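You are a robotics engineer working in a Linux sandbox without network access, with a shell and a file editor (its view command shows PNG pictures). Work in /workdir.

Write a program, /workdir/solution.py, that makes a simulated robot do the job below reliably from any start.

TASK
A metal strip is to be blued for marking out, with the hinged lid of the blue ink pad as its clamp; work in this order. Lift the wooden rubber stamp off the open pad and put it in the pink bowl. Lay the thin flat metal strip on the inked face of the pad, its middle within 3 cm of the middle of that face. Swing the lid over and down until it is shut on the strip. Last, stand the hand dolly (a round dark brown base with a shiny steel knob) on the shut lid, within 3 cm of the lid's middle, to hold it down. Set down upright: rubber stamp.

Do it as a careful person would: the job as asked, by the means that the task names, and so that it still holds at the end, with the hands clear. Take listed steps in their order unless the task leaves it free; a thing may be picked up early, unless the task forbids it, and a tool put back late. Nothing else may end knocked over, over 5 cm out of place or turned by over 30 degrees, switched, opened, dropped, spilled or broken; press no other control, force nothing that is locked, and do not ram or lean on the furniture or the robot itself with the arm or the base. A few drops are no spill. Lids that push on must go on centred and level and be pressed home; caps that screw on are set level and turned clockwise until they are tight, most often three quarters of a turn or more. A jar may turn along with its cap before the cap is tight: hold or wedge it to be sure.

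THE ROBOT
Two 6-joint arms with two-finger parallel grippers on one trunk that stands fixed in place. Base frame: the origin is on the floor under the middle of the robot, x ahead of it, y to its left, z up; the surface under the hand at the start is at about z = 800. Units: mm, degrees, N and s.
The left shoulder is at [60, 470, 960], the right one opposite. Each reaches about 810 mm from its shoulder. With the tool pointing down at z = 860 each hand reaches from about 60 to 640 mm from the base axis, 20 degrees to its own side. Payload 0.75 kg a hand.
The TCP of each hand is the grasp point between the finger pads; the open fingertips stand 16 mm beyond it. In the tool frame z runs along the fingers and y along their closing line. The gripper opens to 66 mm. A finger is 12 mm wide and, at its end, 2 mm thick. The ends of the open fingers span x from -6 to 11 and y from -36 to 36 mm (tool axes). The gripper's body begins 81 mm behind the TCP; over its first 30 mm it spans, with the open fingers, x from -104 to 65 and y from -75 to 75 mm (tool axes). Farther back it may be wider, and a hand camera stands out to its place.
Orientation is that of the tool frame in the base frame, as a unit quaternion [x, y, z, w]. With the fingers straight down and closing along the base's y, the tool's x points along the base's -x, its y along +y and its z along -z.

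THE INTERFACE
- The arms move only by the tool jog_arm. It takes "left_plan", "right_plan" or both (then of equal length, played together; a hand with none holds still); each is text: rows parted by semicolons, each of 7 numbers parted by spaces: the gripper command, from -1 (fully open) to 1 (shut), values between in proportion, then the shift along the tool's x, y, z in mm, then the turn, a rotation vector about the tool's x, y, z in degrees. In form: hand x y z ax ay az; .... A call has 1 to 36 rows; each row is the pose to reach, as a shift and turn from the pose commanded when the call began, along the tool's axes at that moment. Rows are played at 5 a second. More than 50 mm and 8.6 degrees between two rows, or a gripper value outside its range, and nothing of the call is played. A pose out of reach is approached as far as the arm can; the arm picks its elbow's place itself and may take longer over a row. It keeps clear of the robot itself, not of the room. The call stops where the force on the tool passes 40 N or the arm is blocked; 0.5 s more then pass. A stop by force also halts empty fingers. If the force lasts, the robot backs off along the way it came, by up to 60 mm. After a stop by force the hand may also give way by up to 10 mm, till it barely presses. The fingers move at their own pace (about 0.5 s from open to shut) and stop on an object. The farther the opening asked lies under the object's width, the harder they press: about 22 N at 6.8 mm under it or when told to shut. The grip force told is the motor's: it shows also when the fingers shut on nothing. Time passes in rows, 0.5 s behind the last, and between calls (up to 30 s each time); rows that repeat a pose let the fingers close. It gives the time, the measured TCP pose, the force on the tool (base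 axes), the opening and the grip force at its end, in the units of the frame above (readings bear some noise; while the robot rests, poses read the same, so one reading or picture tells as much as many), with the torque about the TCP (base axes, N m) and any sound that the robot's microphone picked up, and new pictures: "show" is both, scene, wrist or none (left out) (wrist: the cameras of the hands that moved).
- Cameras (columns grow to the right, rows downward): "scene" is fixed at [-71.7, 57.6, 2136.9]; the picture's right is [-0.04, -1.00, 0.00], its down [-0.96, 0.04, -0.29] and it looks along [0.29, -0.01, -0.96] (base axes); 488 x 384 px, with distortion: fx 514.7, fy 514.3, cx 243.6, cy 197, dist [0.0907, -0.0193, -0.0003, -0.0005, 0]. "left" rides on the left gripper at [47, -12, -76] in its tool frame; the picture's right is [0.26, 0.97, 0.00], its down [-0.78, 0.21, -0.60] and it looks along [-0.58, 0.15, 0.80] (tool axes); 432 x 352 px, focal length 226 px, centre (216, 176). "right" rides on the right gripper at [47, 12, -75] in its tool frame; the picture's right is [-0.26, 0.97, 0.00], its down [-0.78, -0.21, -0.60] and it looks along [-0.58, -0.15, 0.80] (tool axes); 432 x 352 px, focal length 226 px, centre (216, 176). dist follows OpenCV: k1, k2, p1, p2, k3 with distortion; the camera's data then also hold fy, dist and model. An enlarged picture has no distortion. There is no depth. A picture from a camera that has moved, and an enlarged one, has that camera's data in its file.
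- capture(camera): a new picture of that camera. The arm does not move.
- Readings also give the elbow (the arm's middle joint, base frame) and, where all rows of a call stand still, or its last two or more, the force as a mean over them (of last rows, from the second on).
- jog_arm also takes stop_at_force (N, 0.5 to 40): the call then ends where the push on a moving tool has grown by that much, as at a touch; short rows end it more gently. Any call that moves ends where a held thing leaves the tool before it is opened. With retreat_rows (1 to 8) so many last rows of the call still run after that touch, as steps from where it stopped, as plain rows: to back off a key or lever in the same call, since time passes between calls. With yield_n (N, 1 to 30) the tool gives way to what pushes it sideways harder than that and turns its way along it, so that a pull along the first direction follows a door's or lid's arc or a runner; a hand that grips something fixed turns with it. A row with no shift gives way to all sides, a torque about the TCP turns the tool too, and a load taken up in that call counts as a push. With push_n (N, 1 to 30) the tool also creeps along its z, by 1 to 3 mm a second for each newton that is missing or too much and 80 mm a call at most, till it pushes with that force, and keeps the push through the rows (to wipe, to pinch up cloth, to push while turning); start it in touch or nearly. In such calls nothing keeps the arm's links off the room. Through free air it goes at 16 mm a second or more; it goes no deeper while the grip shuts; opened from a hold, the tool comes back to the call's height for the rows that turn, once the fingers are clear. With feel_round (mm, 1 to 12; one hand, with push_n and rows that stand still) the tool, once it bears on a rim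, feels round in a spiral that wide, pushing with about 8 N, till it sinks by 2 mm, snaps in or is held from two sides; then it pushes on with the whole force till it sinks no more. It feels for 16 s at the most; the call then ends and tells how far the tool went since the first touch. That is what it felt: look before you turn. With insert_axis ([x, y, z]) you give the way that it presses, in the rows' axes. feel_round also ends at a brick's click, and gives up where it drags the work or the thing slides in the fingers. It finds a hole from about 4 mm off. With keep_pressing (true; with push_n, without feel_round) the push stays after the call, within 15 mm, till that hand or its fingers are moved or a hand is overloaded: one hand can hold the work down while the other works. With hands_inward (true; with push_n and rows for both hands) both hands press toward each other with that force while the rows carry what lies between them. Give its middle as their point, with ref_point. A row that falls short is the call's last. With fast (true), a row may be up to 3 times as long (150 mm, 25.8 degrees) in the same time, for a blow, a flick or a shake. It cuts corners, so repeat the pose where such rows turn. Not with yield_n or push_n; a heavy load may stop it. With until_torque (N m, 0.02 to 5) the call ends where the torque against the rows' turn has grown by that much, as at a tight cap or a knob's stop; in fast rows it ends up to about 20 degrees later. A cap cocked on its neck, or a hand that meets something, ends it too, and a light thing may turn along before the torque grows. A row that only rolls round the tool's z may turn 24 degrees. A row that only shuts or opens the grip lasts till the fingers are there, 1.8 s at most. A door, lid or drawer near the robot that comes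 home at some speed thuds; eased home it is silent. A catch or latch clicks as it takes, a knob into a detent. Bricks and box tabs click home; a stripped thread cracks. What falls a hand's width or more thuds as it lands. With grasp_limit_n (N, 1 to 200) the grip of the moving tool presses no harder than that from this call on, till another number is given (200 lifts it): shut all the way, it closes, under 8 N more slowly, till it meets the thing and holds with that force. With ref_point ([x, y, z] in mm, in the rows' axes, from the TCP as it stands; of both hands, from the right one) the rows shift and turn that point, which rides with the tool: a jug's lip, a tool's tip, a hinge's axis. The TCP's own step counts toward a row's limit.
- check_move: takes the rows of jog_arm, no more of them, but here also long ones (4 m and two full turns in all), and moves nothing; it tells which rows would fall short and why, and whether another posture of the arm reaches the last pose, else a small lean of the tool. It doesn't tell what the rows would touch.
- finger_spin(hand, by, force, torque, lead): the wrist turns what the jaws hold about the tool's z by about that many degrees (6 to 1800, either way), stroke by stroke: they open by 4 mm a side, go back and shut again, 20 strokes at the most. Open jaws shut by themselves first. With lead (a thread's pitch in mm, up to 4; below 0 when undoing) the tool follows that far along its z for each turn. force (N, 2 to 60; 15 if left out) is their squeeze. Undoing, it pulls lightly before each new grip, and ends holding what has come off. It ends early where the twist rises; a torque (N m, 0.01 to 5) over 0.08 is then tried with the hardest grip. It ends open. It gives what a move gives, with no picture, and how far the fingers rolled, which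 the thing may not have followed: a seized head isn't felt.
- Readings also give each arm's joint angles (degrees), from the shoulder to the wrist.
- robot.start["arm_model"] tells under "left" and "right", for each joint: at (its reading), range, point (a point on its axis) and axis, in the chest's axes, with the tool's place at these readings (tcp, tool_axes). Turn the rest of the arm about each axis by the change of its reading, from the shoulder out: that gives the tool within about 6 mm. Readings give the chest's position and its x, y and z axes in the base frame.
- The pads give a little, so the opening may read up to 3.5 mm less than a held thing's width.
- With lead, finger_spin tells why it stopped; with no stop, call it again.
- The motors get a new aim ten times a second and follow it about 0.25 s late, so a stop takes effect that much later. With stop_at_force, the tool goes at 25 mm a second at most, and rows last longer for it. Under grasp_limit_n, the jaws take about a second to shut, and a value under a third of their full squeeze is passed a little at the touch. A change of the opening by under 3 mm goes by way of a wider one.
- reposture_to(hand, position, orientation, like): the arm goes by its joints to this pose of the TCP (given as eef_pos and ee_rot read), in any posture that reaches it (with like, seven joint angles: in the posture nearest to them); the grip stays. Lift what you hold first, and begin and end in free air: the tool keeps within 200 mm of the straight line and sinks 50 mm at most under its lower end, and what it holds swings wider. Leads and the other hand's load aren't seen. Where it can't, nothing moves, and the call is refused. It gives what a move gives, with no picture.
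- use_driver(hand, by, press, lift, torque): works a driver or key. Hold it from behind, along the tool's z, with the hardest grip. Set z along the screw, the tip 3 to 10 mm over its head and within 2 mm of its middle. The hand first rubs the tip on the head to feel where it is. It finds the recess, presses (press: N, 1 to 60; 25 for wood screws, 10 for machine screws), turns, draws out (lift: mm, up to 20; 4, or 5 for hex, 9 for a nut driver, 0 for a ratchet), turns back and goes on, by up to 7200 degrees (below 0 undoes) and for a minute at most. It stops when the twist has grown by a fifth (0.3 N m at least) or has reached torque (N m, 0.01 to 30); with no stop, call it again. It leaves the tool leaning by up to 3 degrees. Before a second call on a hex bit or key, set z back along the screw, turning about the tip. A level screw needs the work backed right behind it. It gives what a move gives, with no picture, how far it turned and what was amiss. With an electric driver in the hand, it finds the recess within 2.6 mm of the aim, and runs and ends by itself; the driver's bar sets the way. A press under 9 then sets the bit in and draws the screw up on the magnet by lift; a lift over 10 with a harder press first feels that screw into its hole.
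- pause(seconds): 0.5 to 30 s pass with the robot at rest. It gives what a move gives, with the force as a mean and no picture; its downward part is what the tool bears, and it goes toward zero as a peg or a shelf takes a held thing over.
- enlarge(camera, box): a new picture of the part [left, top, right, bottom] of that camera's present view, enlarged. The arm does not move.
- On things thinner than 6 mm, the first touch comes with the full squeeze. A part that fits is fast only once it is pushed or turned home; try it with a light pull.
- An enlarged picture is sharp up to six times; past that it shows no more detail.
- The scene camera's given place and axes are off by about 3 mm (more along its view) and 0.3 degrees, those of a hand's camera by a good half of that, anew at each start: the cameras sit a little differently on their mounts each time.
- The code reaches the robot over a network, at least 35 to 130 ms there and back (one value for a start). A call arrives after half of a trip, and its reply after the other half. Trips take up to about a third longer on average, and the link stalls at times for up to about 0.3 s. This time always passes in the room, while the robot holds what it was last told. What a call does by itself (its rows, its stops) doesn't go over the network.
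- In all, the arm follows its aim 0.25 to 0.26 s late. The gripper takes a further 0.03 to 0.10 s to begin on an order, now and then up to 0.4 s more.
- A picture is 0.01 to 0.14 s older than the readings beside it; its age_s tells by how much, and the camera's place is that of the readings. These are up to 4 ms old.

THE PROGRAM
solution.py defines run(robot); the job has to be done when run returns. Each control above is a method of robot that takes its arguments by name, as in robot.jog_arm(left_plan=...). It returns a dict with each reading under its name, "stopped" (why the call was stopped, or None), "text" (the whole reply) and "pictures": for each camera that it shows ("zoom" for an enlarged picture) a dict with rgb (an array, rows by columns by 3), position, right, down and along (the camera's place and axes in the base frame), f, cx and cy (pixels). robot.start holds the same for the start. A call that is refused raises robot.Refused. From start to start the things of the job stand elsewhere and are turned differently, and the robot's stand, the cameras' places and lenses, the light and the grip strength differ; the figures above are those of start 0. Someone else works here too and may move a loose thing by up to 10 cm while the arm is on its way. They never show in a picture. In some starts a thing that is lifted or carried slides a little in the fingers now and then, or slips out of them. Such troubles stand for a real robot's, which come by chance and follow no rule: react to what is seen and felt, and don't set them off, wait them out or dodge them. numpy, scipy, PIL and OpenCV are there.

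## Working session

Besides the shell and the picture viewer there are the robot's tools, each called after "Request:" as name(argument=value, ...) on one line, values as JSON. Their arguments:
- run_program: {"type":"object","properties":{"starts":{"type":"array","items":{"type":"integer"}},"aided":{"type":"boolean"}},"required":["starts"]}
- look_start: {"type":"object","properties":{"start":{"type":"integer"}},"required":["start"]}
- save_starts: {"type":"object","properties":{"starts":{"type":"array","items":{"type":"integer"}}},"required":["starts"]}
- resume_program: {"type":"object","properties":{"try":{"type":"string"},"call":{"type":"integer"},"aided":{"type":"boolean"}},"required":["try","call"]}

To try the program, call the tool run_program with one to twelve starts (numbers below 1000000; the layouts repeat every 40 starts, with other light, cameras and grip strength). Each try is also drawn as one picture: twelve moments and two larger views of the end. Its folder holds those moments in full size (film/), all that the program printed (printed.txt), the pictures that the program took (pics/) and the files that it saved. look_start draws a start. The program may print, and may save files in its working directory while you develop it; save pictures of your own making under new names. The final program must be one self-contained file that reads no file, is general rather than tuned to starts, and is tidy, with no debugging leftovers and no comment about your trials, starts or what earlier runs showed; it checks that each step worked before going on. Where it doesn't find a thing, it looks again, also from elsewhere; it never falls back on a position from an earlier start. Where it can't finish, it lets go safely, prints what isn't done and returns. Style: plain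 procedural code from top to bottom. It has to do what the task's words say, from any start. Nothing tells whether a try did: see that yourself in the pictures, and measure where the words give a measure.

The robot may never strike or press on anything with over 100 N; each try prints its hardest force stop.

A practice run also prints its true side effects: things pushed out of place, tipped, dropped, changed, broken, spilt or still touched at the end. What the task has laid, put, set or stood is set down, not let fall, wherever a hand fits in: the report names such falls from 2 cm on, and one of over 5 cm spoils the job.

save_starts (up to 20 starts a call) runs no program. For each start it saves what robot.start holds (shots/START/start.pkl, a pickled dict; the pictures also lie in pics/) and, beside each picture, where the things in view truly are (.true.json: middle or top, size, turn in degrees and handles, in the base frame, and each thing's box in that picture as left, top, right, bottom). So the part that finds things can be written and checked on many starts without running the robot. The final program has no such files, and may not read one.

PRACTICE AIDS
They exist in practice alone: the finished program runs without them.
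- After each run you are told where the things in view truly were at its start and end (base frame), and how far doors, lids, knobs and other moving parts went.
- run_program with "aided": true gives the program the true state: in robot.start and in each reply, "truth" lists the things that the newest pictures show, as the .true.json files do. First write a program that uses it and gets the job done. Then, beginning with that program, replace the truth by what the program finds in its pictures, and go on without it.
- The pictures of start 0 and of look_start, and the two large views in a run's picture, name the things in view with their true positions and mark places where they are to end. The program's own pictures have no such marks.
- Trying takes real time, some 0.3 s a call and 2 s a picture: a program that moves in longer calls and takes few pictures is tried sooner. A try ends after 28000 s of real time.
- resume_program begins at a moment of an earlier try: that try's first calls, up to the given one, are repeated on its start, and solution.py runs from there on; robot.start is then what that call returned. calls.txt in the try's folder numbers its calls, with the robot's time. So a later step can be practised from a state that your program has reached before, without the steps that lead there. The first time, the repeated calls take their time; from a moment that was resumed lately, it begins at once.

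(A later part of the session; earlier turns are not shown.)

```bash
cd /workdir && wc -l src/*.py && cat src/1_vision.py
```

```text
    2 src/0_note.py
  454 src/1_vision.py
  353 src/2_motion.py
  667 src/3_job.py
 1476 total
"""Blue a metal strip in the ink pad: stamp into the bowl, strip onto the pad, lid shut, dolly on top.

The scene camera finds the things and maps the table's grain. The hand cameras are located on
that map, which tells where the soft arms truly are. Units are mm, degrees and N, in the base frame.
"""
from contextlib import suppress

import cv2
import numpy as np
from scipy.optimize import least_squares
from scipy.spatial import ConvexHull
from scipy.spatial.transform import Rotation

TABLE = 800.0
UP = np.array([0.0, 0.0, 1.0])
MAP_CORNER, MAP_SIZE, WORK_SIZE = (120, -480), (760, 1000), (660, 1000)


# ---------------------------------------------------------------- shapes

def turn(vector):
    """Rotation matrix of a rotation vector in degrees."""
    return Rotation.from_rotvec(np.asarray(vector, float), degrees=True).as_matrix()


def turn_of(matrix):
    return Rotation.from_matrix(matrix).as_rotvec(degrees=True)


def unit(vector):
    return vector / (np.linalg.norm(vector) + 1e-9)


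def swing_to(start, end):
    """The shortest turn from one direction to another, as a rotation vector."""
    return unit(np.cross(start, end)) * np.degrees(np.arccos(np.clip(unit(start) @ unit(end), -1, 1)))


def tilt_of(thing):
    return np.linalg.norm(swing_to(thing["R"][:, 2], UP))


def heading(vector):
    return np.degrees(np.arctan2(vector[1], vector[0]))


def flat_distance(a, b):
    return float(np.hypot(a[0] - b[0], a[1] - b[1]))


def box(xs, ys, zs):
    return np.array([[x, y, z] for x in xs for y in ys for z in zs], float)


def slab(xs, ys, zs):
    """A box with points all over its top and bottom, so that it keeps its shape when a part is cut off."""
    return box(np.linspace(*xs, 7), np.linspace(*ys, 9), zs)


def turned(*profile):
    """Points of a convex body of revolution, from (radius, height) pairs."""
    a = np.radians(np.arange(0, 360, 15))
    return np.vstack([np.c_[r * np.cos(a), r * np.sin(a), np.full(len(a), z)] for r, z in profile])


# Each thing is a list of convex parts (the colours that it may show, points); its origin is the middle of its foot.
SHAPES = {
    "stamp": [("orange steel", box((-14, 14), (-30, 30), (4, 19.5))),
              ("orange", turned((8.5, 19.5), (6.5, 36))),
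              ("orange", turned((6.5, 36), (8, 48))),
              ("orange", turned((8, 48), (13, 56.5), (14.5, 63), (13, 69.5), (9.3, 74.3), (5, 76.7), (0, 77.5)))],
    "dolly": [("brown", turned((30, 0), (30, 14), (26, 18))),
              ("brown", turned((13, 18), (13, 38))),
              ("steel wood", turned((13, 38), (18, 46), (18, 53), (12, 61), (0, 63)))],
    "strip": [("steel", box((-8, 8), (-25, 25), (2.8, 3)))],
    "bowl": [("pink steel", turned((48, 0), (84, 56)))],
    "pad": [("blue", slab((-33.5, 33.5), (-52.5, 52.5), (11, 13))),
            ("dark", slab((-35.5, 35.5), (-54.5, 54.5), (0, 11)))],
}
RUBBER = box((-13, 13), (-29, 29), (0, 4))
GRIP_POINT = {"stamp": UP * 62, "dolly": UP * 49, "strip": UP * 0, "bowl": UP * 0, "pad": UP * 0}
HIDDEN_BY = {"stamp": ("black", "pink"), "dolly": ("black",), "strip": ("black", "blue", "brown"),
             "bowl": ("black", "orange", "blue"), "pad": ("orange", "steel", "black", "brown")}
# Turns from upright in which a thing lies on a level surface, and some in which it may lean on something.
LYING = {"stamp": ([0, 90, 0], [110, 0, 0]), "dolly": ([0, 109, 0],)}
LEANING = {"stamp": ([0, 30, 0], [0, 75, 0], [22, 0, 0], [90, 0, 0]), "dolly": ([0, 20, 0], [0, 90, 0])}
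HINGE = np.array([37.0, 0.0, 11.0])
LID_LENGTH, LID_THICK, TAB_LENGTH = 73.0, 8.0, 6.0
LID = [slab((-LID_LENGTH, -1), (-54, 54), (0, LID_THICK)),
       box((-LID_LENGTH - TAB_LENGTH, -LID_LENGTH), (-13, 13), (LID_THICK - 3, LID_THICK))]


def make_thing(kind, place, axes=np.eye(3), lid=0.0, leaning=False):
    return {"kind": kind, "p": np.array(place, float), "R": axes, "lid": lid, "leaning": leaning}


def on_lid(pad, points, angle=None):
    """Base coordinates of points given from the hinge, in the axes of the shut lid."""
    swing = turn([0, pad["lid"] if angle is None else angle, 0])
    return pad["p"] + (HINGE + np.asarray(points, float) @ swing.T) @ pad["R"].T


def parts_of(thing):
    parts = [(colour, thing["p"] + points @ thing["R"].T) for colour, points in SHAPES[thing["kind"]]]
    if thing["kind"] == "pad":
        parts += [("dark", on_lid(thing, points)) for points in LID]
    if thing["kind"] == "stamp" and thing["R"][2, 2] < 0.5:
        parts += [("dark", thing["p"] + RUBBER @ thing["R"].T)]
    return parts


def points_of(thing):
    return np.vstack([points for _, points in parts_of(thing)] + [thing["p"]])


def resting(thing, height):
    """The thing, raised or lowered until its lowest point is at this height."""
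    return dict(thing, p=thing["p"] + UP * (height - points_of(thing)[:, 2].min()))


# ---------------------------------------------------------------- pictures

# Mean and spread of (log brightness, log red/green, log blue/green), relative to the table's wood.
COLOURS = {
    "wood": ((-0.10, 0.00, 0.00), (0.45, 0.035, 0.04)),
    "blue": ((-1.05, -0.35, 0.80), (0.45, 0.12, 0.22)),
    "brown": ((-1.10, 0.15, 0.06), (0.35, 0.07, 0.08)),
    "orange": ((-0.20, 0.10, -0.16), (0.40, 0.05, 0.06)),
    "pink": ((0.25, 0.04, 0.22), (0.30, 0.07, 0.045)),
    "steel": ((0.20, -0.15, 0.20), (0.45, 0.04, 0.06)),
    "black": ((-1.45, -0.14, 0.20), (0.35, 0.09, 0.12)),
}


def make_view(picture, tint=None):
    """A picture's camera, its colours relative to the wood, and each pixel's colour class."""
    logs = np.log(cv2.GaussianBlur(picture["rgb"].astype(np.float32), (0, 0), 0.7) + 6)
    tone = np.dstack([logs[..., 1], logs[..., 0] - logs[..., 1], logs[..., 2] - logs[..., 1]])
    woody = (tone[..., 0] > 4.1) & (tone[..., 1] > 0.08) & (tone[..., 1] < 0.45) & (tone[..., 2] < -0.13)
    if tint is not None:
        woody &= np.linalg.norm(tone[..., 1:] - tint, axis=-1) < 0.08
    if woody.sum() > 300:
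        wood = np.median(tone[woody], axis=0)
    else:
        wood = np.r_[4.9, (0.2, -0.29) if tint is None else tint]
    tone = (tone - wood).astype(np.float32)
    odds = {name: (1 + (((tone - np.float32(mean)) / np.float32(spread)) ** 2).sum(-1) / 8) ** -5.5
            for name, (mean, spread) in COLOURS.items()}
    total = sum(odds.values()) + 1e-7
    odds["dark"] = odds["blue"] + odds["black"] + odds["brown"]
    axes = np.array([picture["right"], picture["down"], picture["along"]], float).T
    return {"p": np.array(picture["position"], float), "R": Rotation.from_matrix(axes).as_matrix(),
            "f": np.array([picture["f"], picture.get("fy", picture["f"])]),
            "centre": np.array([picture["cx"], picture["cy"]]) - 0.5, "dist": picture.get("dist"),
            "rgb": picture["rgb"], "tone": tone, "tint": wood[1:], "fingers": [], "located": True,
            "is": {name: value / total for name, value in odds.items()}}


def project(view, points):
    """Pixels of base points; those behind the camera land far outside the picture."""
    local = (points - view["p"]) @ view["R"]
    xy = np.where(local[..., 2:] > 5, local[..., :2] / np.maximum(local[..., 2:], 5), 20.0)
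    if view["dist"] is not None:
        k1, k2, p1, p2, k3 = view["dist"]
        x, y = xy[..., 0], xy[..., 1]
        r2 = np.minimum(x * x + y * y, 1.0)
        tangential = np.stack([2 * p1 * x * y + p2 * (r2 + 2 * x * x), p1 * (r2 + 2 * y * y) + 2 * p2 * x * y], -1)
        xy = xy * (1 + r2 * (k1 + r2 * (k2 + r2 * k3)))[..., None] + tangential
    return xy * view["f"] + view["centre"]


def sample(image, pixels):
    return cv2.remap(image, pixels.astype(np.float32), None, cv2.INTER_LINEAR)


def in_picture(view, pixels, margin=0):
    size = np.array(view["rgb"].shape[1::-1])
    return ((pixels >= margin) & (pixels <= size - 1 - margin)).all(-1)


def in_sight(view, points):
    """Which points lie in the picture and are not behind the fingers."""
    rays = (points - view["p"]) @ view["R"]
    seen = in_picture(view, project(view, points), 3)
    for planes in view["fingers"]:
        slope = rays @ planes[:, :3].T + 1e-9
        cut = -planes[:, 3] / slope
        seen &= np.where(slope < 0, cut, 0).max(1) > np.where(slope > 0, cut, 1).min(1).clip(None, 1)
    return seen


def level_grid(corner, size, step, height):
    x, y = np.meshgrid(corner[0] + np.arange(0, size[0], step), corner[1] + np.arange(0, size[1], step))
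    return np.dstack([x, y, np.full(x.shape, float(height))])


# ---------------------------------------------------------------- finding things

def outline(view, thing):
    """Points along the thing's outline: base points, outward normals in the picture, and part numbers."""
    hulls = []
    for number, (colour, points) in enumerate(parts_of(thing)):
        depth = np.linalg.norm(points.mean(0) - view["p"])
        points = points[in_picture(view, project(view, points), -600)]
        if len(points) > 3:
            pixels = project(view, points)
            order = cv2.convexHull(pixels.astype(np.float32), returnPoints=False).ravel()
            sides = np.roll(pixels[order], -1, 0) - pixels[order]
            lengths = np.linalg.norm(sides, axis=1) + 1e-9
            hulls.append({"number": number, "colour": colour.split()[0], "depth": depth, "corners": points[order],
                          "pixels": pixels[order], "lengths": lengths,
                          "normals": np.c_[sides[:, 1], -sides[:, 0]] / lengths[:, None]})
    spacing = np.clip(sum(hull["lengths"].sum() for hull in hulls) / 200, 1.5, 6)
    result = [(np.zeros((0, 3)), np.zeros((0, 2)), np.zeros(0, int))]
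    for hull in hulls:
        ends = np.cumsum(hull["lengths"])
        along = np.arange(spacing / 2, ends[-1], spacing)
        side = np.searchsorted(ends, along)
        share = ((ends[side] - along) / hull["lengths"][side])[:, None]
        points = hull["corners"][side] * share + np.roll(hull["corners"], -1, 0)[side] * (1 - share)
        seen = np.ones(len(points), bool)
        beyond = project(view, points) + hull["normals"][side]
        for other in hulls:
            if other is not hull and (other["colour"] == hull["colour"] or other["depth"] < hull["depth"]):
                seen &= ((beyond[:, None] - other["pixels"]) * other["normals"]).sum(-1).max(1) > 0
        result.append((points[seen], hull["normals"][side][seen], np.full(seen.sum(), hull["number"])))
    return [np.concatenate(column) for column in zip(*result)]


def edges_near(view, thing, reach):
    """For each outline point in the picture, the best edge within reach (pixels) of it."""
    points, normals, part = outline(view, thing)
    pixels = project(view, points)
    keep = in_sight(view, points)
    if keep.sum() < 8:
        return None
    points, normals, part, pixels = points[keep], normals[keep], part[keep], pixels[keep]
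    steps = np.arange(-reach - 3, reach + 3.25, 0.5)
    lines = pixels[:, None] + steps[:, None] * normals[:, None]
    tone = sample(view["tone"], lines) / np.float32([0.35, 0.1, 0.1])
    change = np.linalg.norm(tone[:, 8:-4] - tone[:, 4:-8], axis=-1)
    border = np.zeros_like(change)
    for i, (colours, _) in enumerate(parts_of(thing)):
        shown = [sample(view["is"][colour], lines[part == i]) for colour in colours.split() if i in part]
        for own, worth in [(sum(shown), 1.0), (shown[0], 0.5)] if shown else ():
            inner, outer = (own[:, :-12] + own[:, 2:-10]) / 2, (own[:, 12:] + own[:, 10:-2]) / 2
            border[part == i] = np.maximum(border[part == i], inner * (1 - outer) * worth)
    strength = change / (change + 0.7) * np.sqrt(border)
    offsets = steps[6:-6]
    best = np.argmax(strength * (change + 0.1) ** 0.5 * np.exp(-0.5 * (offsets / (reach + 1)) ** 2), axis=1)
    hidden = sum(sample(view["is"][colour], lines[:, :1])[:, 0] for colour in HIDDEN_BY[thing["kind"]])
    return {"points": points, "normals": normals, "part": part, "offset": offsets[best],
            "strength": strength[np.arange(len(best)), best], "hidden": hidden,
            "framed": keep.sum() / min(len(keep), 200), "around": lines[:, -1:]}


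def silhouette(view, thing):
    mask = np.zeros(view["rgb"].shape[:2], np.uint8)
    for _, points in parts_of(thing):
        cv2.fillConvexPoly(mask, cv2.convexHull(project(view, points).round().astype(np.int32)), 1)
    return mask > 0


def match_of(view, thing):
    """How well the picture bears out the thing's pose, from 0 to 1."""
    edges = edges_near(view, thing, 1)
    if edges is None:
        return 0.0
    on_edge = np.minimum(edges["strength"] / 0.5, 1)
    counts = 1 - edges["hidden"] * (1 - on_edge)
    shown = min(1.0, counts.mean() * edges["framed"])
    match = on_edge.sum() / (counts.sum() + 1e-6) * (0.75 + 0.25 * shown)
    match *= min(1.0, shown / (0.25 if view["fingers"] else 0.5))
    if thing["kind"] == "strip":
        beside = sum(sample(view["is"][colour], edges["around"]) for colour in ("wood", "blue", "pink", "brown"))
        inside = project(view, thing["p"] + slab((-5, 5), (-22, 22), (3, 3)) @ thing["R"].T)[None]
        bare = sum(sample(view["is"][colour], inside) for colour in ("wood", "blue"))
        match *= min(1.0, beside.mean() / 0.7) * min(1.0, 1.15 - 1.15 * bare.mean())
    if thing["kind"] == "stamp" and not view["fingers"]:
        covered = silhouette(view, thing)
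        near = cv2.dilate(covered.astype(np.uint8), np.ones((3, 3)), iterations=int(covered.sum() ** 0.5 / 4)) > 0
        filled = sum(view["is"][colour][covered] for colour in ("orange", "steel", "blue", "brown"))
        beside = view["is"]["orange"][near & ~covered]
        match *= min(1.0, 1.15 * filled.sum() / (covered.sum() + 1))
        match *= min(1.0, 1.25 - beside.sum() / (covered.sum() + 1))
    if thing["kind"] == "pad" and not view["fingers"]:
        blue = view["is"]["blue"] > 0.6
        covered = cv2.dilate(silhouette(view, thing).astype(np.uint8), np.ones((3, 3))) > 0
        near = silhouette(view, make_thing("pad", thing["p"], thing["R"] * [3, 2, 1]))
        match *= min(1.0, (blue & covered).sum() / (covered.sum() + 1) / 0.3)
        match *= ((blue & covered).sum() / ((blue & (near | covered)).sum() + 1)) ** 2
    return float(match)


def fit(view, thing, slack, reaches=(8, 5, 3, 2, 2)):
    """Move the thing's outline onto the picture's edges, and rate the match.

    slack tells how far x, y, z, the turns about them and the lid's angle may be off.
    """
    slack = np.maximum(np.array(slack, float), 1e-3)
    thing, moved = dict(thing), np.zeros(7)
    for reach in reaches:
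        edges = edges_near(view, thing, reach)
        if edges is None:
            break
        points, offsets = edges["points"], edges["offset"]
        pivot = thing["R"] @ GRIP_POINT[thing["kind"]]
        swing = np.cross(thing["R"][:, 1], np.radians(points - on_lid(thing, [0, 0, 0])))
        motions = np.array([*np.broadcast_to(np.eye(3)[:, None], (3, *points.shape)),
                            *[np.cross(axis, np.radians(points - thing["p"] - pivot)) for axis in np.eye(3)],
                            swing * (edges["part"] > 1)[:, None]])
        slopes = ((project(view, points + motions) - project(view, points)) * edges["normals"]).sum(-1).T
        step = np.zeros(7)
        for _ in range(4):
            weight = edges["strength"] ** 2 / (1 + ((offsets - slopes @ step) / (0.35 * reach)) ** 2) / reach
            step = np.linalg.solve(slopes.T @ (slopes * weight[:, None]) + np.diag(slack ** -2.0),
                                   slopes.T @ (weight * offsets) - moved / slack ** 2)
        moved += step
        thing["p"] = thing["p"] + step[:3] + pivot - turn(step[3:6]) @ pivot
        thing["R"] = turn(step[3:6]) @ thing["R"]
        thing["lid"] = float(np.clip(thing["lid"] + step[6], 0, 170))
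    return dict(thing, match=match_of(view, thing))


def spots(view, colour, height, radius, count):
    """The places on the table over which, at this height, a patch of this colour and size stands out most."""
    grid = level_grid(MAP_CORNER, WORK_SIZE, 3, TABLE + height)
    shown = sample(view["is"][colour], project(view, grid))
    response = cv2.GaussianBlur(shown, (0, 0), radius / 6) - cv2.GaussianBlur(shown, (0, 0), radius / 2)
    peaks = np.argwhere((response >= cv2.dilate(response, np.ones((9, 9)))) & (response > 0.04))
    peaks = sorted(map(tuple, peaks), key=lambda peak: -response[peak])
    return [grid[peak] - UP * height for peak in peaks[:count]]


def upright_guesses(view, kind):
    """Poses in which a thing of this kind might stand in the view."""
    if kind == "bowl":
        return [make_thing(kind, place) for place in spots(view, "pink", 50, 90, 3)]
    if kind == "dolly":
        return [make_thing(kind, place) for place in spots(view, "brown", 15, 40, 4) + spots(view, "steel", 52, 18, 8)]
    if kind == "pad":
        return [make_thing(kind, place - turn(UP * yaw)[:, 0] * back, turn(UP * yaw), lid)
                for place in spots(view, "blue", 25, 80, 1) for yaw in range(0, 360, 20)
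                for lid, back in ((0, 0), (60, 0), (120, 15), (120, 30), (165, 37))]
    places = spots(view, "steel", 3, 16, 14) if kind == "strip" else spots(view, "orange", 30, 28, 3)
    return [make_thing(kind, place, turn(UP * yaw)) for place in places for yaw in range(0, 180, 30)]


def toppled_guesses(view, kind, leaning):
    """Poses in which a thing of this kind might lie or lean in the view."""
    colour, heights = ("orange", (25, 55)) if kind == "stamp" else ("brown", (10,))
    poses = [turn(UP * yaw) @ turn(fall) for yaw in range(0, 360, 30) for fall in (LEANING if leaning else LYING)[kind]]
    return [resting(make_thing(kind, place - R[:, 2] * height, R, leaning=leaning), TABLE)
            for place in spots(view, colour, 20, 28, 2) for R in poses for height in heights]


def slack_of(thing, shift, rise=0.0):
    """How a thing is free to differ from a guess: in few ways, if it rests on a level surface."""
    if thing["leaning"]:
        return [shift, shift, 5, 6, 6, shift, 0]
    round_thing = thing["kind"] in ("bowl", "dolly") and tilt_of(thing) < 10
    return [shift, shift, rise, 0, 0, 0 if round_thing else shift, shift if thing["kind"] == "pad" else 0]


def best_fit(view, guesses):
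    found = sorted((fit(view, guess, slack_of(guess, 30), (10, 6, 3)) for guess in guesses),
                   key=lambda thing: -thing["match"])
    return max((fit(view, thing, slack_of(thing, 10), (3, 2, 2)) for thing in found[:4]),
               key=lambda thing: thing["match"], default={"match": 0.0})


def search(view, kind, before=None, fell=False):
    """The best match for a thing of this kind anywhere in the view.

    A shut pad looks alike from both ends, so it is taken to face roughly as it did before.
    """
    best = best_fit(view, [guess for guess in upright_guesses(view, kind)
                           if kind != "pad" or not before or guess["R"][:, 0] @ before["R"][:, 0] > 0.5])
    for leaning in (False, True):
        if kind in LYING and best["match"] < (0.94 if fell else 0.8):
            toppled = best_fit(view, toppled_guesses(view, kind, leaning))
            if toppled["match"] > best["match"] + 0.06 and tilt_of(toppled) > 12:
                best = toppled
    return best


# ---------------------------------------------------------------- locating a hand camera

MAP_GRID = level_grid(MAP_CORNER, MAP_SIZE, 1, TABLE)


def grain_seen(view):
    """The table's grain as the view shows it, on the map's grid, and where that is valid."""
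    bare = (view["is"]["wood"] > 0.3).astype(np.uint8)
    bare = cv2.erode(cv2.morphologyEx(bare, cv2.MORPH_CLOSE, np.ones((7, 7))), np.ones((7, 7)))
    pixels = project(view, MAP_GRID)
    rays = MAP_GRID - view["p"]
    sharp = (rays ** 2).sum(-1) / np.abs(rays[..., 2]) < 3.3 * view["f"][0]
    valid = (sample(bare.astype(np.float32), pixels) > 0.99) & sharp
    level = np.log(sample(view["rgb"].astype(np.float32).sum(-1), pixels) + 10)
    weight = valid.astype(np.float32)
    fine, coarse = (cv2.GaussianBlur(level * weight, (0, 0), width) / (cv2.GaussianBlur(weight, (0, 0), width) + 1e-3)
                    for width in (1, 4))
    return np.clip(fine - coarse, -0.12, 0.12) * weight, valid


def match_patches(grain_map, view, reach):
    """Table points as the view places them, where the map has them, and how sure each axis is."""
    grain, valid = grain_seen(view)
    half, seen, mapped, sure = 18, [], [], []
    usable = (cv2.blur(np.float32(valid), (37, 37)) > 0.65) & (cv2.blur(np.float32(grain_map != 0), (37, 37)) > 0.5)
    edge = half + reach
    for y, x in np.argwhere(usable[edge:-edge:12, edge:-edge:12]) * 12 + edge:
        score = cv2.matchTemplate(grain_map[y - edge:y + edge + 1, x - edge:x + edge + 1],
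                                  grain[y - half:y + half + 1, x - half:x + half + 1], cv2.TM_CCORR_NORMED)
        _, top, _, (i, j) = cv2.minMaxLoc(score)
        if top > 0.4 and 0 < min(i, j) and max(i, j) < 2 * reach:
            before = np.array([score[j, i - 1], score[j - 1, i]])
            after = np.array([score[j, i + 1], score[j + 1, i]])
            bend = 2 * top - before - after + 1e-6
            seen.append(MAP_GRID[y, x])
            mapped.append(MAP_GRID[y, x, :2] + [i - reach, j - reach] + (after - before) / (2 * bend))
            sure.append(np.minimum(np.sqrt(bend / 0.1), 1))
    return np.array(seen), np.array(mapped), np.array(sure)


def softened(misses, scale):
    """Misses reshaped so that those far over the scale count little in a sum of squares."""
    return np.sign(misses) * scale * np.sqrt(np.log1p((misses / scale) ** 2))


def locate_camera(grain_map, view):
    """The view with its camera moved to where its grain fits the map, or None."""
    moved = np.zeros(6)
    located = view
    for reach, scales in ((28, (10, 4, 2)), (8, (1.5, 0.5)), (4, (1.0, 0.5))):
        seen, mapped, sure = match_patches(grain_map, located, reach)
        if len(seen) < 15:
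            return None
        rays = (seen - located["p"]) @ located["R"]

        def misses(change):
            place, way = view["p"] + change[:3], rays @ (turn(change[3:]) @ view["R"]).T
            return ((place + way * (TABLE - place[2]) / way[:, 2:])[:, :2] - mapped) * sure

        for scale in scales:
            prior = 1 / np.array([6, 6, 6, 2, 2, 2])
            moved = least_squares(lambda change: np.r_[softened(misses(change).ravel(), scale), change * prior],
                                  moved).x
        located = dict(view, p=view["p"] + moved[:3], R=turn(moved[3:]) @ view["R"])
        agree = np.linalg.norm(misses(moved), axis=1) < 0.7
    trusted = agree.sum() >= 25 and agree.mean() > 0.6
    plausible = np.linalg.norm(moved[:3]) < 30 and np.linalg.norm(moved[3:]) < 9
    return dict(located, support=int(agree.sum())) if trusted and plausible else None
```

```bash
cd /workdir && cat src/2_motion.py
```

```text
# ---------------------------------------------------------------- moving the arms

HANDS = ("left", "right")
JOINTS = [0, 1, 3, 4, 5, 6]
OPEN, TIP, FLANK = 66.0, 16.0, 0.25
TIP_CORNER = np.array([6.5, 0.0, TIP])
# Spreads of an arm's hidden errors: its joints' offsets, then shift and turn of the map and of its camera's mount.
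ERROR_SPREAD = np.r_[0.6, 0.4, 0.4, 2.2, 1.5, 2.4, np.repeat([4.5, 0.2, 1.5, 0.15], 3)]
ERROR_DRIFT = np.repeat([0.0, 0.0, 0.3, 0.04, 0.0, 0.0], 3)
LOCATING_NOISE = np.repeat([0.4, 0.07], 3)


def make_rig(robot):
    """Everything that is known about the robot and the table."""
    rig = {"robot": robot, "now": robot.start, "things": {}, "tint": {}, "done": {}, "failed": [], "fell": set(),
           "map": np.zeros(MAP_GRID.shape[:2], np.float32)}
    for hand in HANDS:
        model = robot.start["arm_model"][hand]
        points = np.array(model["point"])[JOINTS] + robot.start["chest position"]
        axes = np.array(model["axis"])[JOINTS]
        tcp = np.array(model["tcp"]) + robot.start["chest position"]
        rig[hand] = {"at": np.array(model["at"])[JOINTS], "range": np.array(model["range"])[JOINTS],
                     "points": points, "axes": axes / np.linalg.norm(axes, axis=1)[:, None], "tcp": tcp,
                     "tool": Rotation.from_matrix(np.array(model["tool_axes"]).T).as_matrix(),
                     "links": np.linalg.norm(np.diff([points[1], points[2], points[4], tcp], axis=0), axis=1),
                     "shoulder": points[1], "way": np.zeros(6), "opening": OPEN, "held": None,
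                     "errors": np.zeros(18), "doubt": np.diag(ERROR_SPREAD ** 2)}
    return rig


def forward(arm, angles):
    """The tool's place, axes and Jacobian (per degree) at these joint angles."""
    R, t, axes, points = np.eye(3), np.zeros(3), [], []
    for axis, point, change in zip(arm["axes"], arm["points"], np.radians(angles - arm["at"])):
        axes.append(R @ axis)
        points.append(R @ point + t)
        joint = cv2.Rodrigues(axis * change)[0]
        t, R = t + R @ (point - joint @ point), R @ joint
    p = R @ arm["tcp"] + t
    return p, R @ arm["tool"], np.c_[np.radians(np.cross(axes, p - np.array(points))), axes].T


def inverse(arm, p, R, angles):
    """The joint angles near the given ones that put the tool at this pose."""
    scale = np.array([1, 1, 1, 3, 3, 3])
    for _ in range(25):
        place, axes, jacobian = forward(arm, angles)
        miss, jacobian = np.r_[p - place, turn_of(R @ axes.T)] * scale, jacobian * scale[:, None]
        step = np.linalg.solve(jacobian.T @ jacobian + 0.02 * np.eye(6), jacobian.T @ miss)
        angles = angles + step / max(1.0, np.abs(step).max() / 15)
        if np.abs(step).max() < 0.01:
            break
    return angles


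def posture(arm, p, R):
    """The upper arm's slope, the bends of elbow and wrist and the rolls of forearm and hand at this pose."""
    upper, fore, hand = arm["links"]
    reach = p - R[:, 2] * hand - arm["shoulder"]
    length = np.linalg.norm(reach)
    elbow = np.arccos(np.clip((length ** 2 - upper ** 2 - fore ** 2) / (2 * upper * fore), -1, 1))
    droop = np.arcsin(reach[2] / length) - np.arctan2(upper * np.sin(elbow), fore + upper * np.cos(elbow))
    x, y, z = R.T @ turn(UP * heading(reach)) @ turn([0, -np.degrees(droop), 0])
    return np.degrees([droop + elbow, elbow, np.arccos(np.clip(z[0], -1, 1)),
                       np.arctan2(z[1], -z[2]), np.arctan2(y[0], -x[0])])


def friction_lag(arm, angles, way):
    """How far each joint rests from its command after it has moved this way (+1, -1 or 0)."""
    p, R, _ = forward(arm, angles)
    lever = flat_distance(p - R[:, 2] * arm["links"][2], arm["shoulder"])
    rising = np.array([-0.12, -0.65, -0.4, -0.25, -0.3, -0.2])
    falling = np.array([0.12, max(0.6, 0.0045 * lever - 0.4), 0.6, 0.25, 0.35, 0.2])
    return (rising + falling) / 2 + way * (rising - falling) / 2


def read_pose(rig, hand):
    return np.array(rig["now"][hand + "_eef_pos"]), Rotation.from_quat(rig["now"][hand + "_ee_rot"]).as_matrix()


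def read_angles(rig, hand):
    return np.array(rig["now"][hand + "_joint angles"])[JOINTS]


def error_terms(arm, angles):
    """How each hidden error shifts and turns the tool at these joint angles."""
    _, R, jacobian = forward(arm, angles)
    return np.c_[jacobian, np.eye(6), np.kron(np.eye(2), R)]


def correction(arm, angles):
    """The shift and the turn from the tool's pose as read to its true one."""
    error = error_terms(arm, angles) @ arm["errors"]
    return error[:3], turn(error[3:])


def learn_errors(arm, angles, shift, twist):
    """Update the hidden errors by a measured correction, as a Kalman filter does."""
    terms, doubt = error_terms(arm, angles), arm["doubt"] + np.diag(ERROR_DRIFT ** 2)
    gain = doubt @ terms.T @ np.linalg.inv(terms @ doubt @ terms.T + np.diag(LOCATING_NOISE ** 2))
    arm["errors"] = arm["errors"] + gain @ (np.r_[shift, turn_of(twist)] - terms @ arm["errors"])
    arm["doubt"] = doubt - gain @ terms @ doubt


def tool_pose(rig, hand):
    """Where the tool truly is."""
    (p, R), (shift, twist) = read_pose(rig, hand), correction(rig[hand], read_angles(rig, hand))
    return p + shift, twist @ R


def between(a, b, step, degrees=5.0):
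    """Evenly spaced poses after a, up to b."""
    swing = turn_of(b[1] @ a[1].T)
    count = int(np.ceil(max(np.linalg.norm(b[0] - a[0]) / step, np.linalg.norm(swing) / degrees, 1e-6)))
    return [(a[0] + (b[0] - a[0]) * k / count, turn(swing * k / count) @ a[1]) for k in range(1, count + 1)]


def route(arm, a, b, step):
    """Poses after a, up to b, turning the way round that keeps the hand's roll within its range."""
    swing = turn_of(b[1] @ a[1].T)
    if np.linalg.norm(swing) < 120:
        return between(a, b, step)
    roll = (posture(arm, *a)[4] + posture(arm, *b)[4]) / 2
    middle = min((((a[0] + b[0]) / 2, turn(UP * yaw) @ turn(swing / 2) @ a[1]) for yaw in (0, 180)),
                 key=lambda pose: abs(posture(arm, *pose)[4] - roll))
    return between(a, middle, step) + between(middle, b, step)


def jog(rig, hand, rows, **options):
    """Play rows of (opening, shift, turn). True if nothing stopped them."""
    plan = ";".join(" ".join(f"{value:.3f}" for value in (1 - 2 * opening / OPEN, *shift, *swing))
                    for opening, shift, swing in rows)
    rig["now"] = rig["robot"].jog_arm(**{hand + "_plan": plan}, **options)
    rig[hand]["opening"] = rows[-1][0]
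    return rig["now"]["stopped"] is None


def move(rig, hand, poses, step=25.0):
    """Take the tool through these poses, step mm a row, leading each joint by its friction lag.

    True if it was neither stopped nor fell short.
    """
    arm = rig[hand]
    path = [tool_pose(rig, hand)]
    for pose in poses:
        path += route(arm, path[-1], pose, step)
    del path[0]
    while path:
        angles = inverse(arm, *read_pose(rig, hand), read_angles(rig, hand))
        aims = [forward(arm, angles - friction_lag(arm, angles, arm["way"]))[:2]]
        rested = angles
        while path and len(aims) < 31:
            (p, R), (shift, twist) = path.pop(0), correction(arm, angles)
            angles = inverse(arm, p - shift, twist.T @ R, angles)
            going = np.abs(angles - rested) > 0.12
            arm["way"] = np.where(going, np.sign(angles - rested), arm["way"])
            rested = np.where(going, angles, rested)
            aims += between(aims[-1], forward(arm, angles - friction_lag(arm, angles, arm["way"]))[:2], 48, 8)
        (p0, R0), *aims = aims[:37]
        rows = [(arm["opening"], R0.T @ (p - p0), turn_of(R0.T @ R)) for p, R in aims]
        if not jog(rig, hand, rows) or np.linalg.norm(read_pose(rig, hand)[0] - aims[-1][0]) > 30:
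            return False
    return True


def settle(rig, hand, pose, within=2.0, step=25.0, via=()):
    """Move to a pose and correct until the tool rests there. True if it got there unhindered."""
    for poses in ([*via, pose], [pose], [pose], [pose], [pose]):
        if not move(rig, hand, poses, step):
            return False
        p, R = tool_pose(rig, hand)
        miss = np.linalg.norm(p - pose[0])
        if miss < within and np.linalg.norm(turn_of(R @ pose[1].T)) < within:
            break
    return miss < 3 * within + 4


def set_fingers(rig, hand, opening, rows=1):
    """Open or shut the fingers over so many rows; returns the opening that they reach."""
    openings = np.linspace(min(rig["now"][hand + "_width"], OPEN), opening, rows + 1)[1:]
    if not jog(rig, hand, [(value, np.zeros(3), np.zeros(3)) for value in (*openings, opening)]):
        jog(rig, hand, [(opening, np.zeros(3), np.zeros(3))] * 2)
    return rig["now"][hand + "_width"]


def touch_down(rig, hand, limit):
    """Lower the tool in small steps until it stalls on something, then ease the pressure. True if it stalled."""
    top, shortfall = tool_pose(rig, hand)[0][2], 0.0
    firm = max(rig["now"][hand + "_wrist_force"][2], 5) + 13
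    while top - tool_pose(rig, hand)[0][2] < limit:
        p, R = tool_pose(rig, hand)
        if not move(rig, hand, [(p - UP * 2.5, R)]):
            return True
        shortfall = max(0.0, shortfall + 2.5 - (p[2] - tool_pose(rig, hand)[0][2]))
        if shortfall > (1.5 if rig["now"][hand + "_wrist_force"][2] > firm else 4.5):
            jog(rig, hand, [(rig[hand]["opening"], R.T @ UP * (shortfall + 0.5), np.zeros(3))])
            return True
    return False


def tool_axes(azimuth, lean, roll=0.0):
    """Fingers down, leaning forward toward the azimuth, then rolled about their own axis."""
    return turn(UP * azimuth) @ turn([0, 180 - lean, 0]) @ turn(UP * roll)


def stand_off(pose, distance):
    """A pose back along the fingers and above the given one."""
    return pose[0] + unit(UP - pose[1][:, 2]) * distance, pose[1]


def backed(pose, distance):
    return pose[0] - pose[1][:, 2] * distance, pose[1]


def raised(pose, height):
    return pose[0] + UP * height, pose[1]


def azimuth_to(rig, hand, place):
    return heading(place - rig[hand]["shoulder"])


def facing(R):
    """The azimuth toward which a tool with these axes leans, or would lean."""
    return heading(np.cross(R[:, 1], UP))


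def park(rig, hand):
    """Raise the hand and take it to its own side, out of the scene camera's sight lines; a load stays upright."""
    arm, (p, R) = rig[hand], tool_pose(rig, hand)
    axes = turn(-UP * facing(R)) @ R if arm["held"] else tool_axes(0, 0)
    home = arm["shoulder"] + [190, 0, 80] + (UP + axes[:, 2]) * arm["links"][2]
    if np.linalg.norm(p - home) > 40:
        inward = unit((arm["shoulder"] - p) * [1, 1, 0])
        rise = max(0.0, TABLE + (190 if arm["held"] else 160) - p[2])
        move(rig, hand, [(p + (UP + inward * 0.3) * rise, R), (home, axes)], 35)
    wrist_flipped = read_angles(rig, hand)[4] < 0
    if wrist_flipped and not arm["held"] and tool_pose(rig, hand)[0][2] > TABLE + 150:
        with suppress(rig["robot"].Refused):
            rig["now"] = rig["robot"].reposture_to(hand=hand, position=home.tolist(),
                                                   orientation=Rotation.from_matrix(axes).as_quat().tolist(),
                                                   like=rig["robot"].start[hand + "_joint angles"])
            arm["way"] = np.zeros(6)


# ---------------------------------------------------------------- keeping clear of things

def finger_points(opening, step=6):
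    """Points on the fingers, which widen from their tips like pyramids, in tool axes."""
    points = []
    for back in np.r_[0:36:step, 36:90:2 * step]:
        half = min(4 + FLANK * back, 21)
        ys = max(opening, 0.2) / 2 + np.linspace(0.08 * back, min(2 + 0.43 * back, 27), 3)
        points.append(box(np.linspace(2.5 - half, 2.5 + half, 5), np.r_[ys, -ys], [TIP - back]))
    return np.vstack(points)


def gripper_points(opening):
    """Points on the fingers, their rail and the two cameras, in tool axes."""
    return np.vstack([finger_points(opening),
                      box((-24, 0, 24), np.linspace(-76, 76, 11), (-73, -98)),
                      box((38, 50, 62), (-26, -9, 9, 26), (-72, -85, -98)),
                      box((-120, -100, -80, -60), (-26, 0, 26), (-88, -130))])


def planes_of(points):
    return np.unique(ConvexHull(points).equations.round(4), axis=0)


def body_of(points):
    """A convex body, as its middle, its radius and the planes of its faces."""
    return points.mean(0), np.linalg.norm(points - points.mean(0), axis=1).max(), planes_of(points)


def obstacles(rig, without=()):
    """The known things as convex bodies."""
    bodies = []
    for kind, thing in rig["things"].items():
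        parts = [points for _, points in parts_of(thing)]
        if kind == "bowl":
            wall = np.array([[44, 0, 0], [49, 0, 0], [80, 0, 56], [86, 0, 56]], float)
            parts = [thing["p"] + np.vstack([wall @ turn(UP * a).T, wall @ turn(UP * (a + 30)).T])
                     for a in range(0, 360, 30)]
        names = ["pad", "pad", "lid", "lid"] if kind == "pad" else [kind] * len(parts)
        bodies += [part for part, name in zip(parts, names) if name not in without]
    return [body_of(points) for points in bodies]


def clearance(bodies, points, pose):
    """The gap between points that ride with the tool and the nearest body, 30 mm at most.

    The table counts only for the gripper's own body: the fingers and their load may touch it.
    """
    placed = pose[0] + points @ pose[1].T
    gap = placed[points[:, 2] < -70, 2].min(initial=TABLE + 30) - TABLE
    for middle, radius, planes in bodies:
        near = placed[np.linalg.norm(placed - middle, axis=1) < radius + gap]
        if len(near):
            gap = min(gap, (near @ planes[:, :3].T + planes[:, 3]).max(1).min())
    return gap


def strain(arm, poses):
    """Zero for poses that the arm takes with ease, more near its limits, infinite beyond them."""
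    slope, elbow, wrist, forearm_roll, hand_roll = np.array([posture(arm, *pose) for pose in poses]).T
    if (slope.min() < 11 or elbow.min() < 17 or elbow.max() > 150 or wrist.min() < 10 or wrist.max() > 120
            or np.abs(forearm_roll).max() > 110 or np.abs(hand_roll).max() > 160):
        return np.inf
    return (1.5 * max(0.0, 36 - elbow.min()) + max(0.0, 22 - wrist.min())
            + max(0.0, np.abs(hand_roll).max() - 70) / 10)


def crowding(gap):
    return np.inf if gap < 0 else 4 * max(0.0, 14 - gap) + 30 * max(0.0, 3 - gap)


def cheapest(plans):
    return min((plan for plan in plans if plan and np.isfinite(plan["cost"])), key=lambda plan: plan["cost"],
               default=None)


def clear_path(bodies, points, path):
    """The path, raised so that the points pass as low as is safe over the bodies."""
    heights = []
    for p, R in path:
        rise = 0.0
        while clearance(bodies, points, (p + UP * rise, R)) < 14 and rise < 150:
            rise += 4
        heights.append(p[2] + rise)
    return [(np.r_[p[:2], max(heights[max(0, i - 1):i + 2])], R) for i, (p, R) in enumerate(path)]


def detour(arm, bodies, start, end, height):
    """Poses from start to end, bent so that a load goes round tall things where the arm can.

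    They keep to this height, or come down evenly from a start that lies well above the end.
    """
    straight = [start] + route(arm, start, end, 15)
    share = np.linspace(0, 1, len(straight))[:, None]
    line = np.array([p if start[0][2] > end[0][2] + 20 else np.r_[p[:2], height] for p, _ in straight])
    sideways = unit(np.cross(UP, end[0] - start[0]))
    plans = []
    for bend in range(-120, 121, 30):
        for skew in (0.6, 1.0, 1.7):
            places = line + sideways * bend * np.sin(np.pi * share ** skew)
            steps = np.linalg.norm(np.gradient(places, axis=0), axis=1)
            risk = sum(np.maximum(radius + 30 - np.hypot(*(places - middle)[:, :2].T), 0) * (middle[2] - TABLE)
                       for middle, radius, _ in bodies) / 700
            path = [(place, R) for place, (_, R) in zip(places, straight)]
            plans.append({"cost": steps @ (1 + risk) + min(strain(arm, path[1::2]), 1000), "path": path})
    return [start, *cheapest(plans)["path"][1:-1], end]
```

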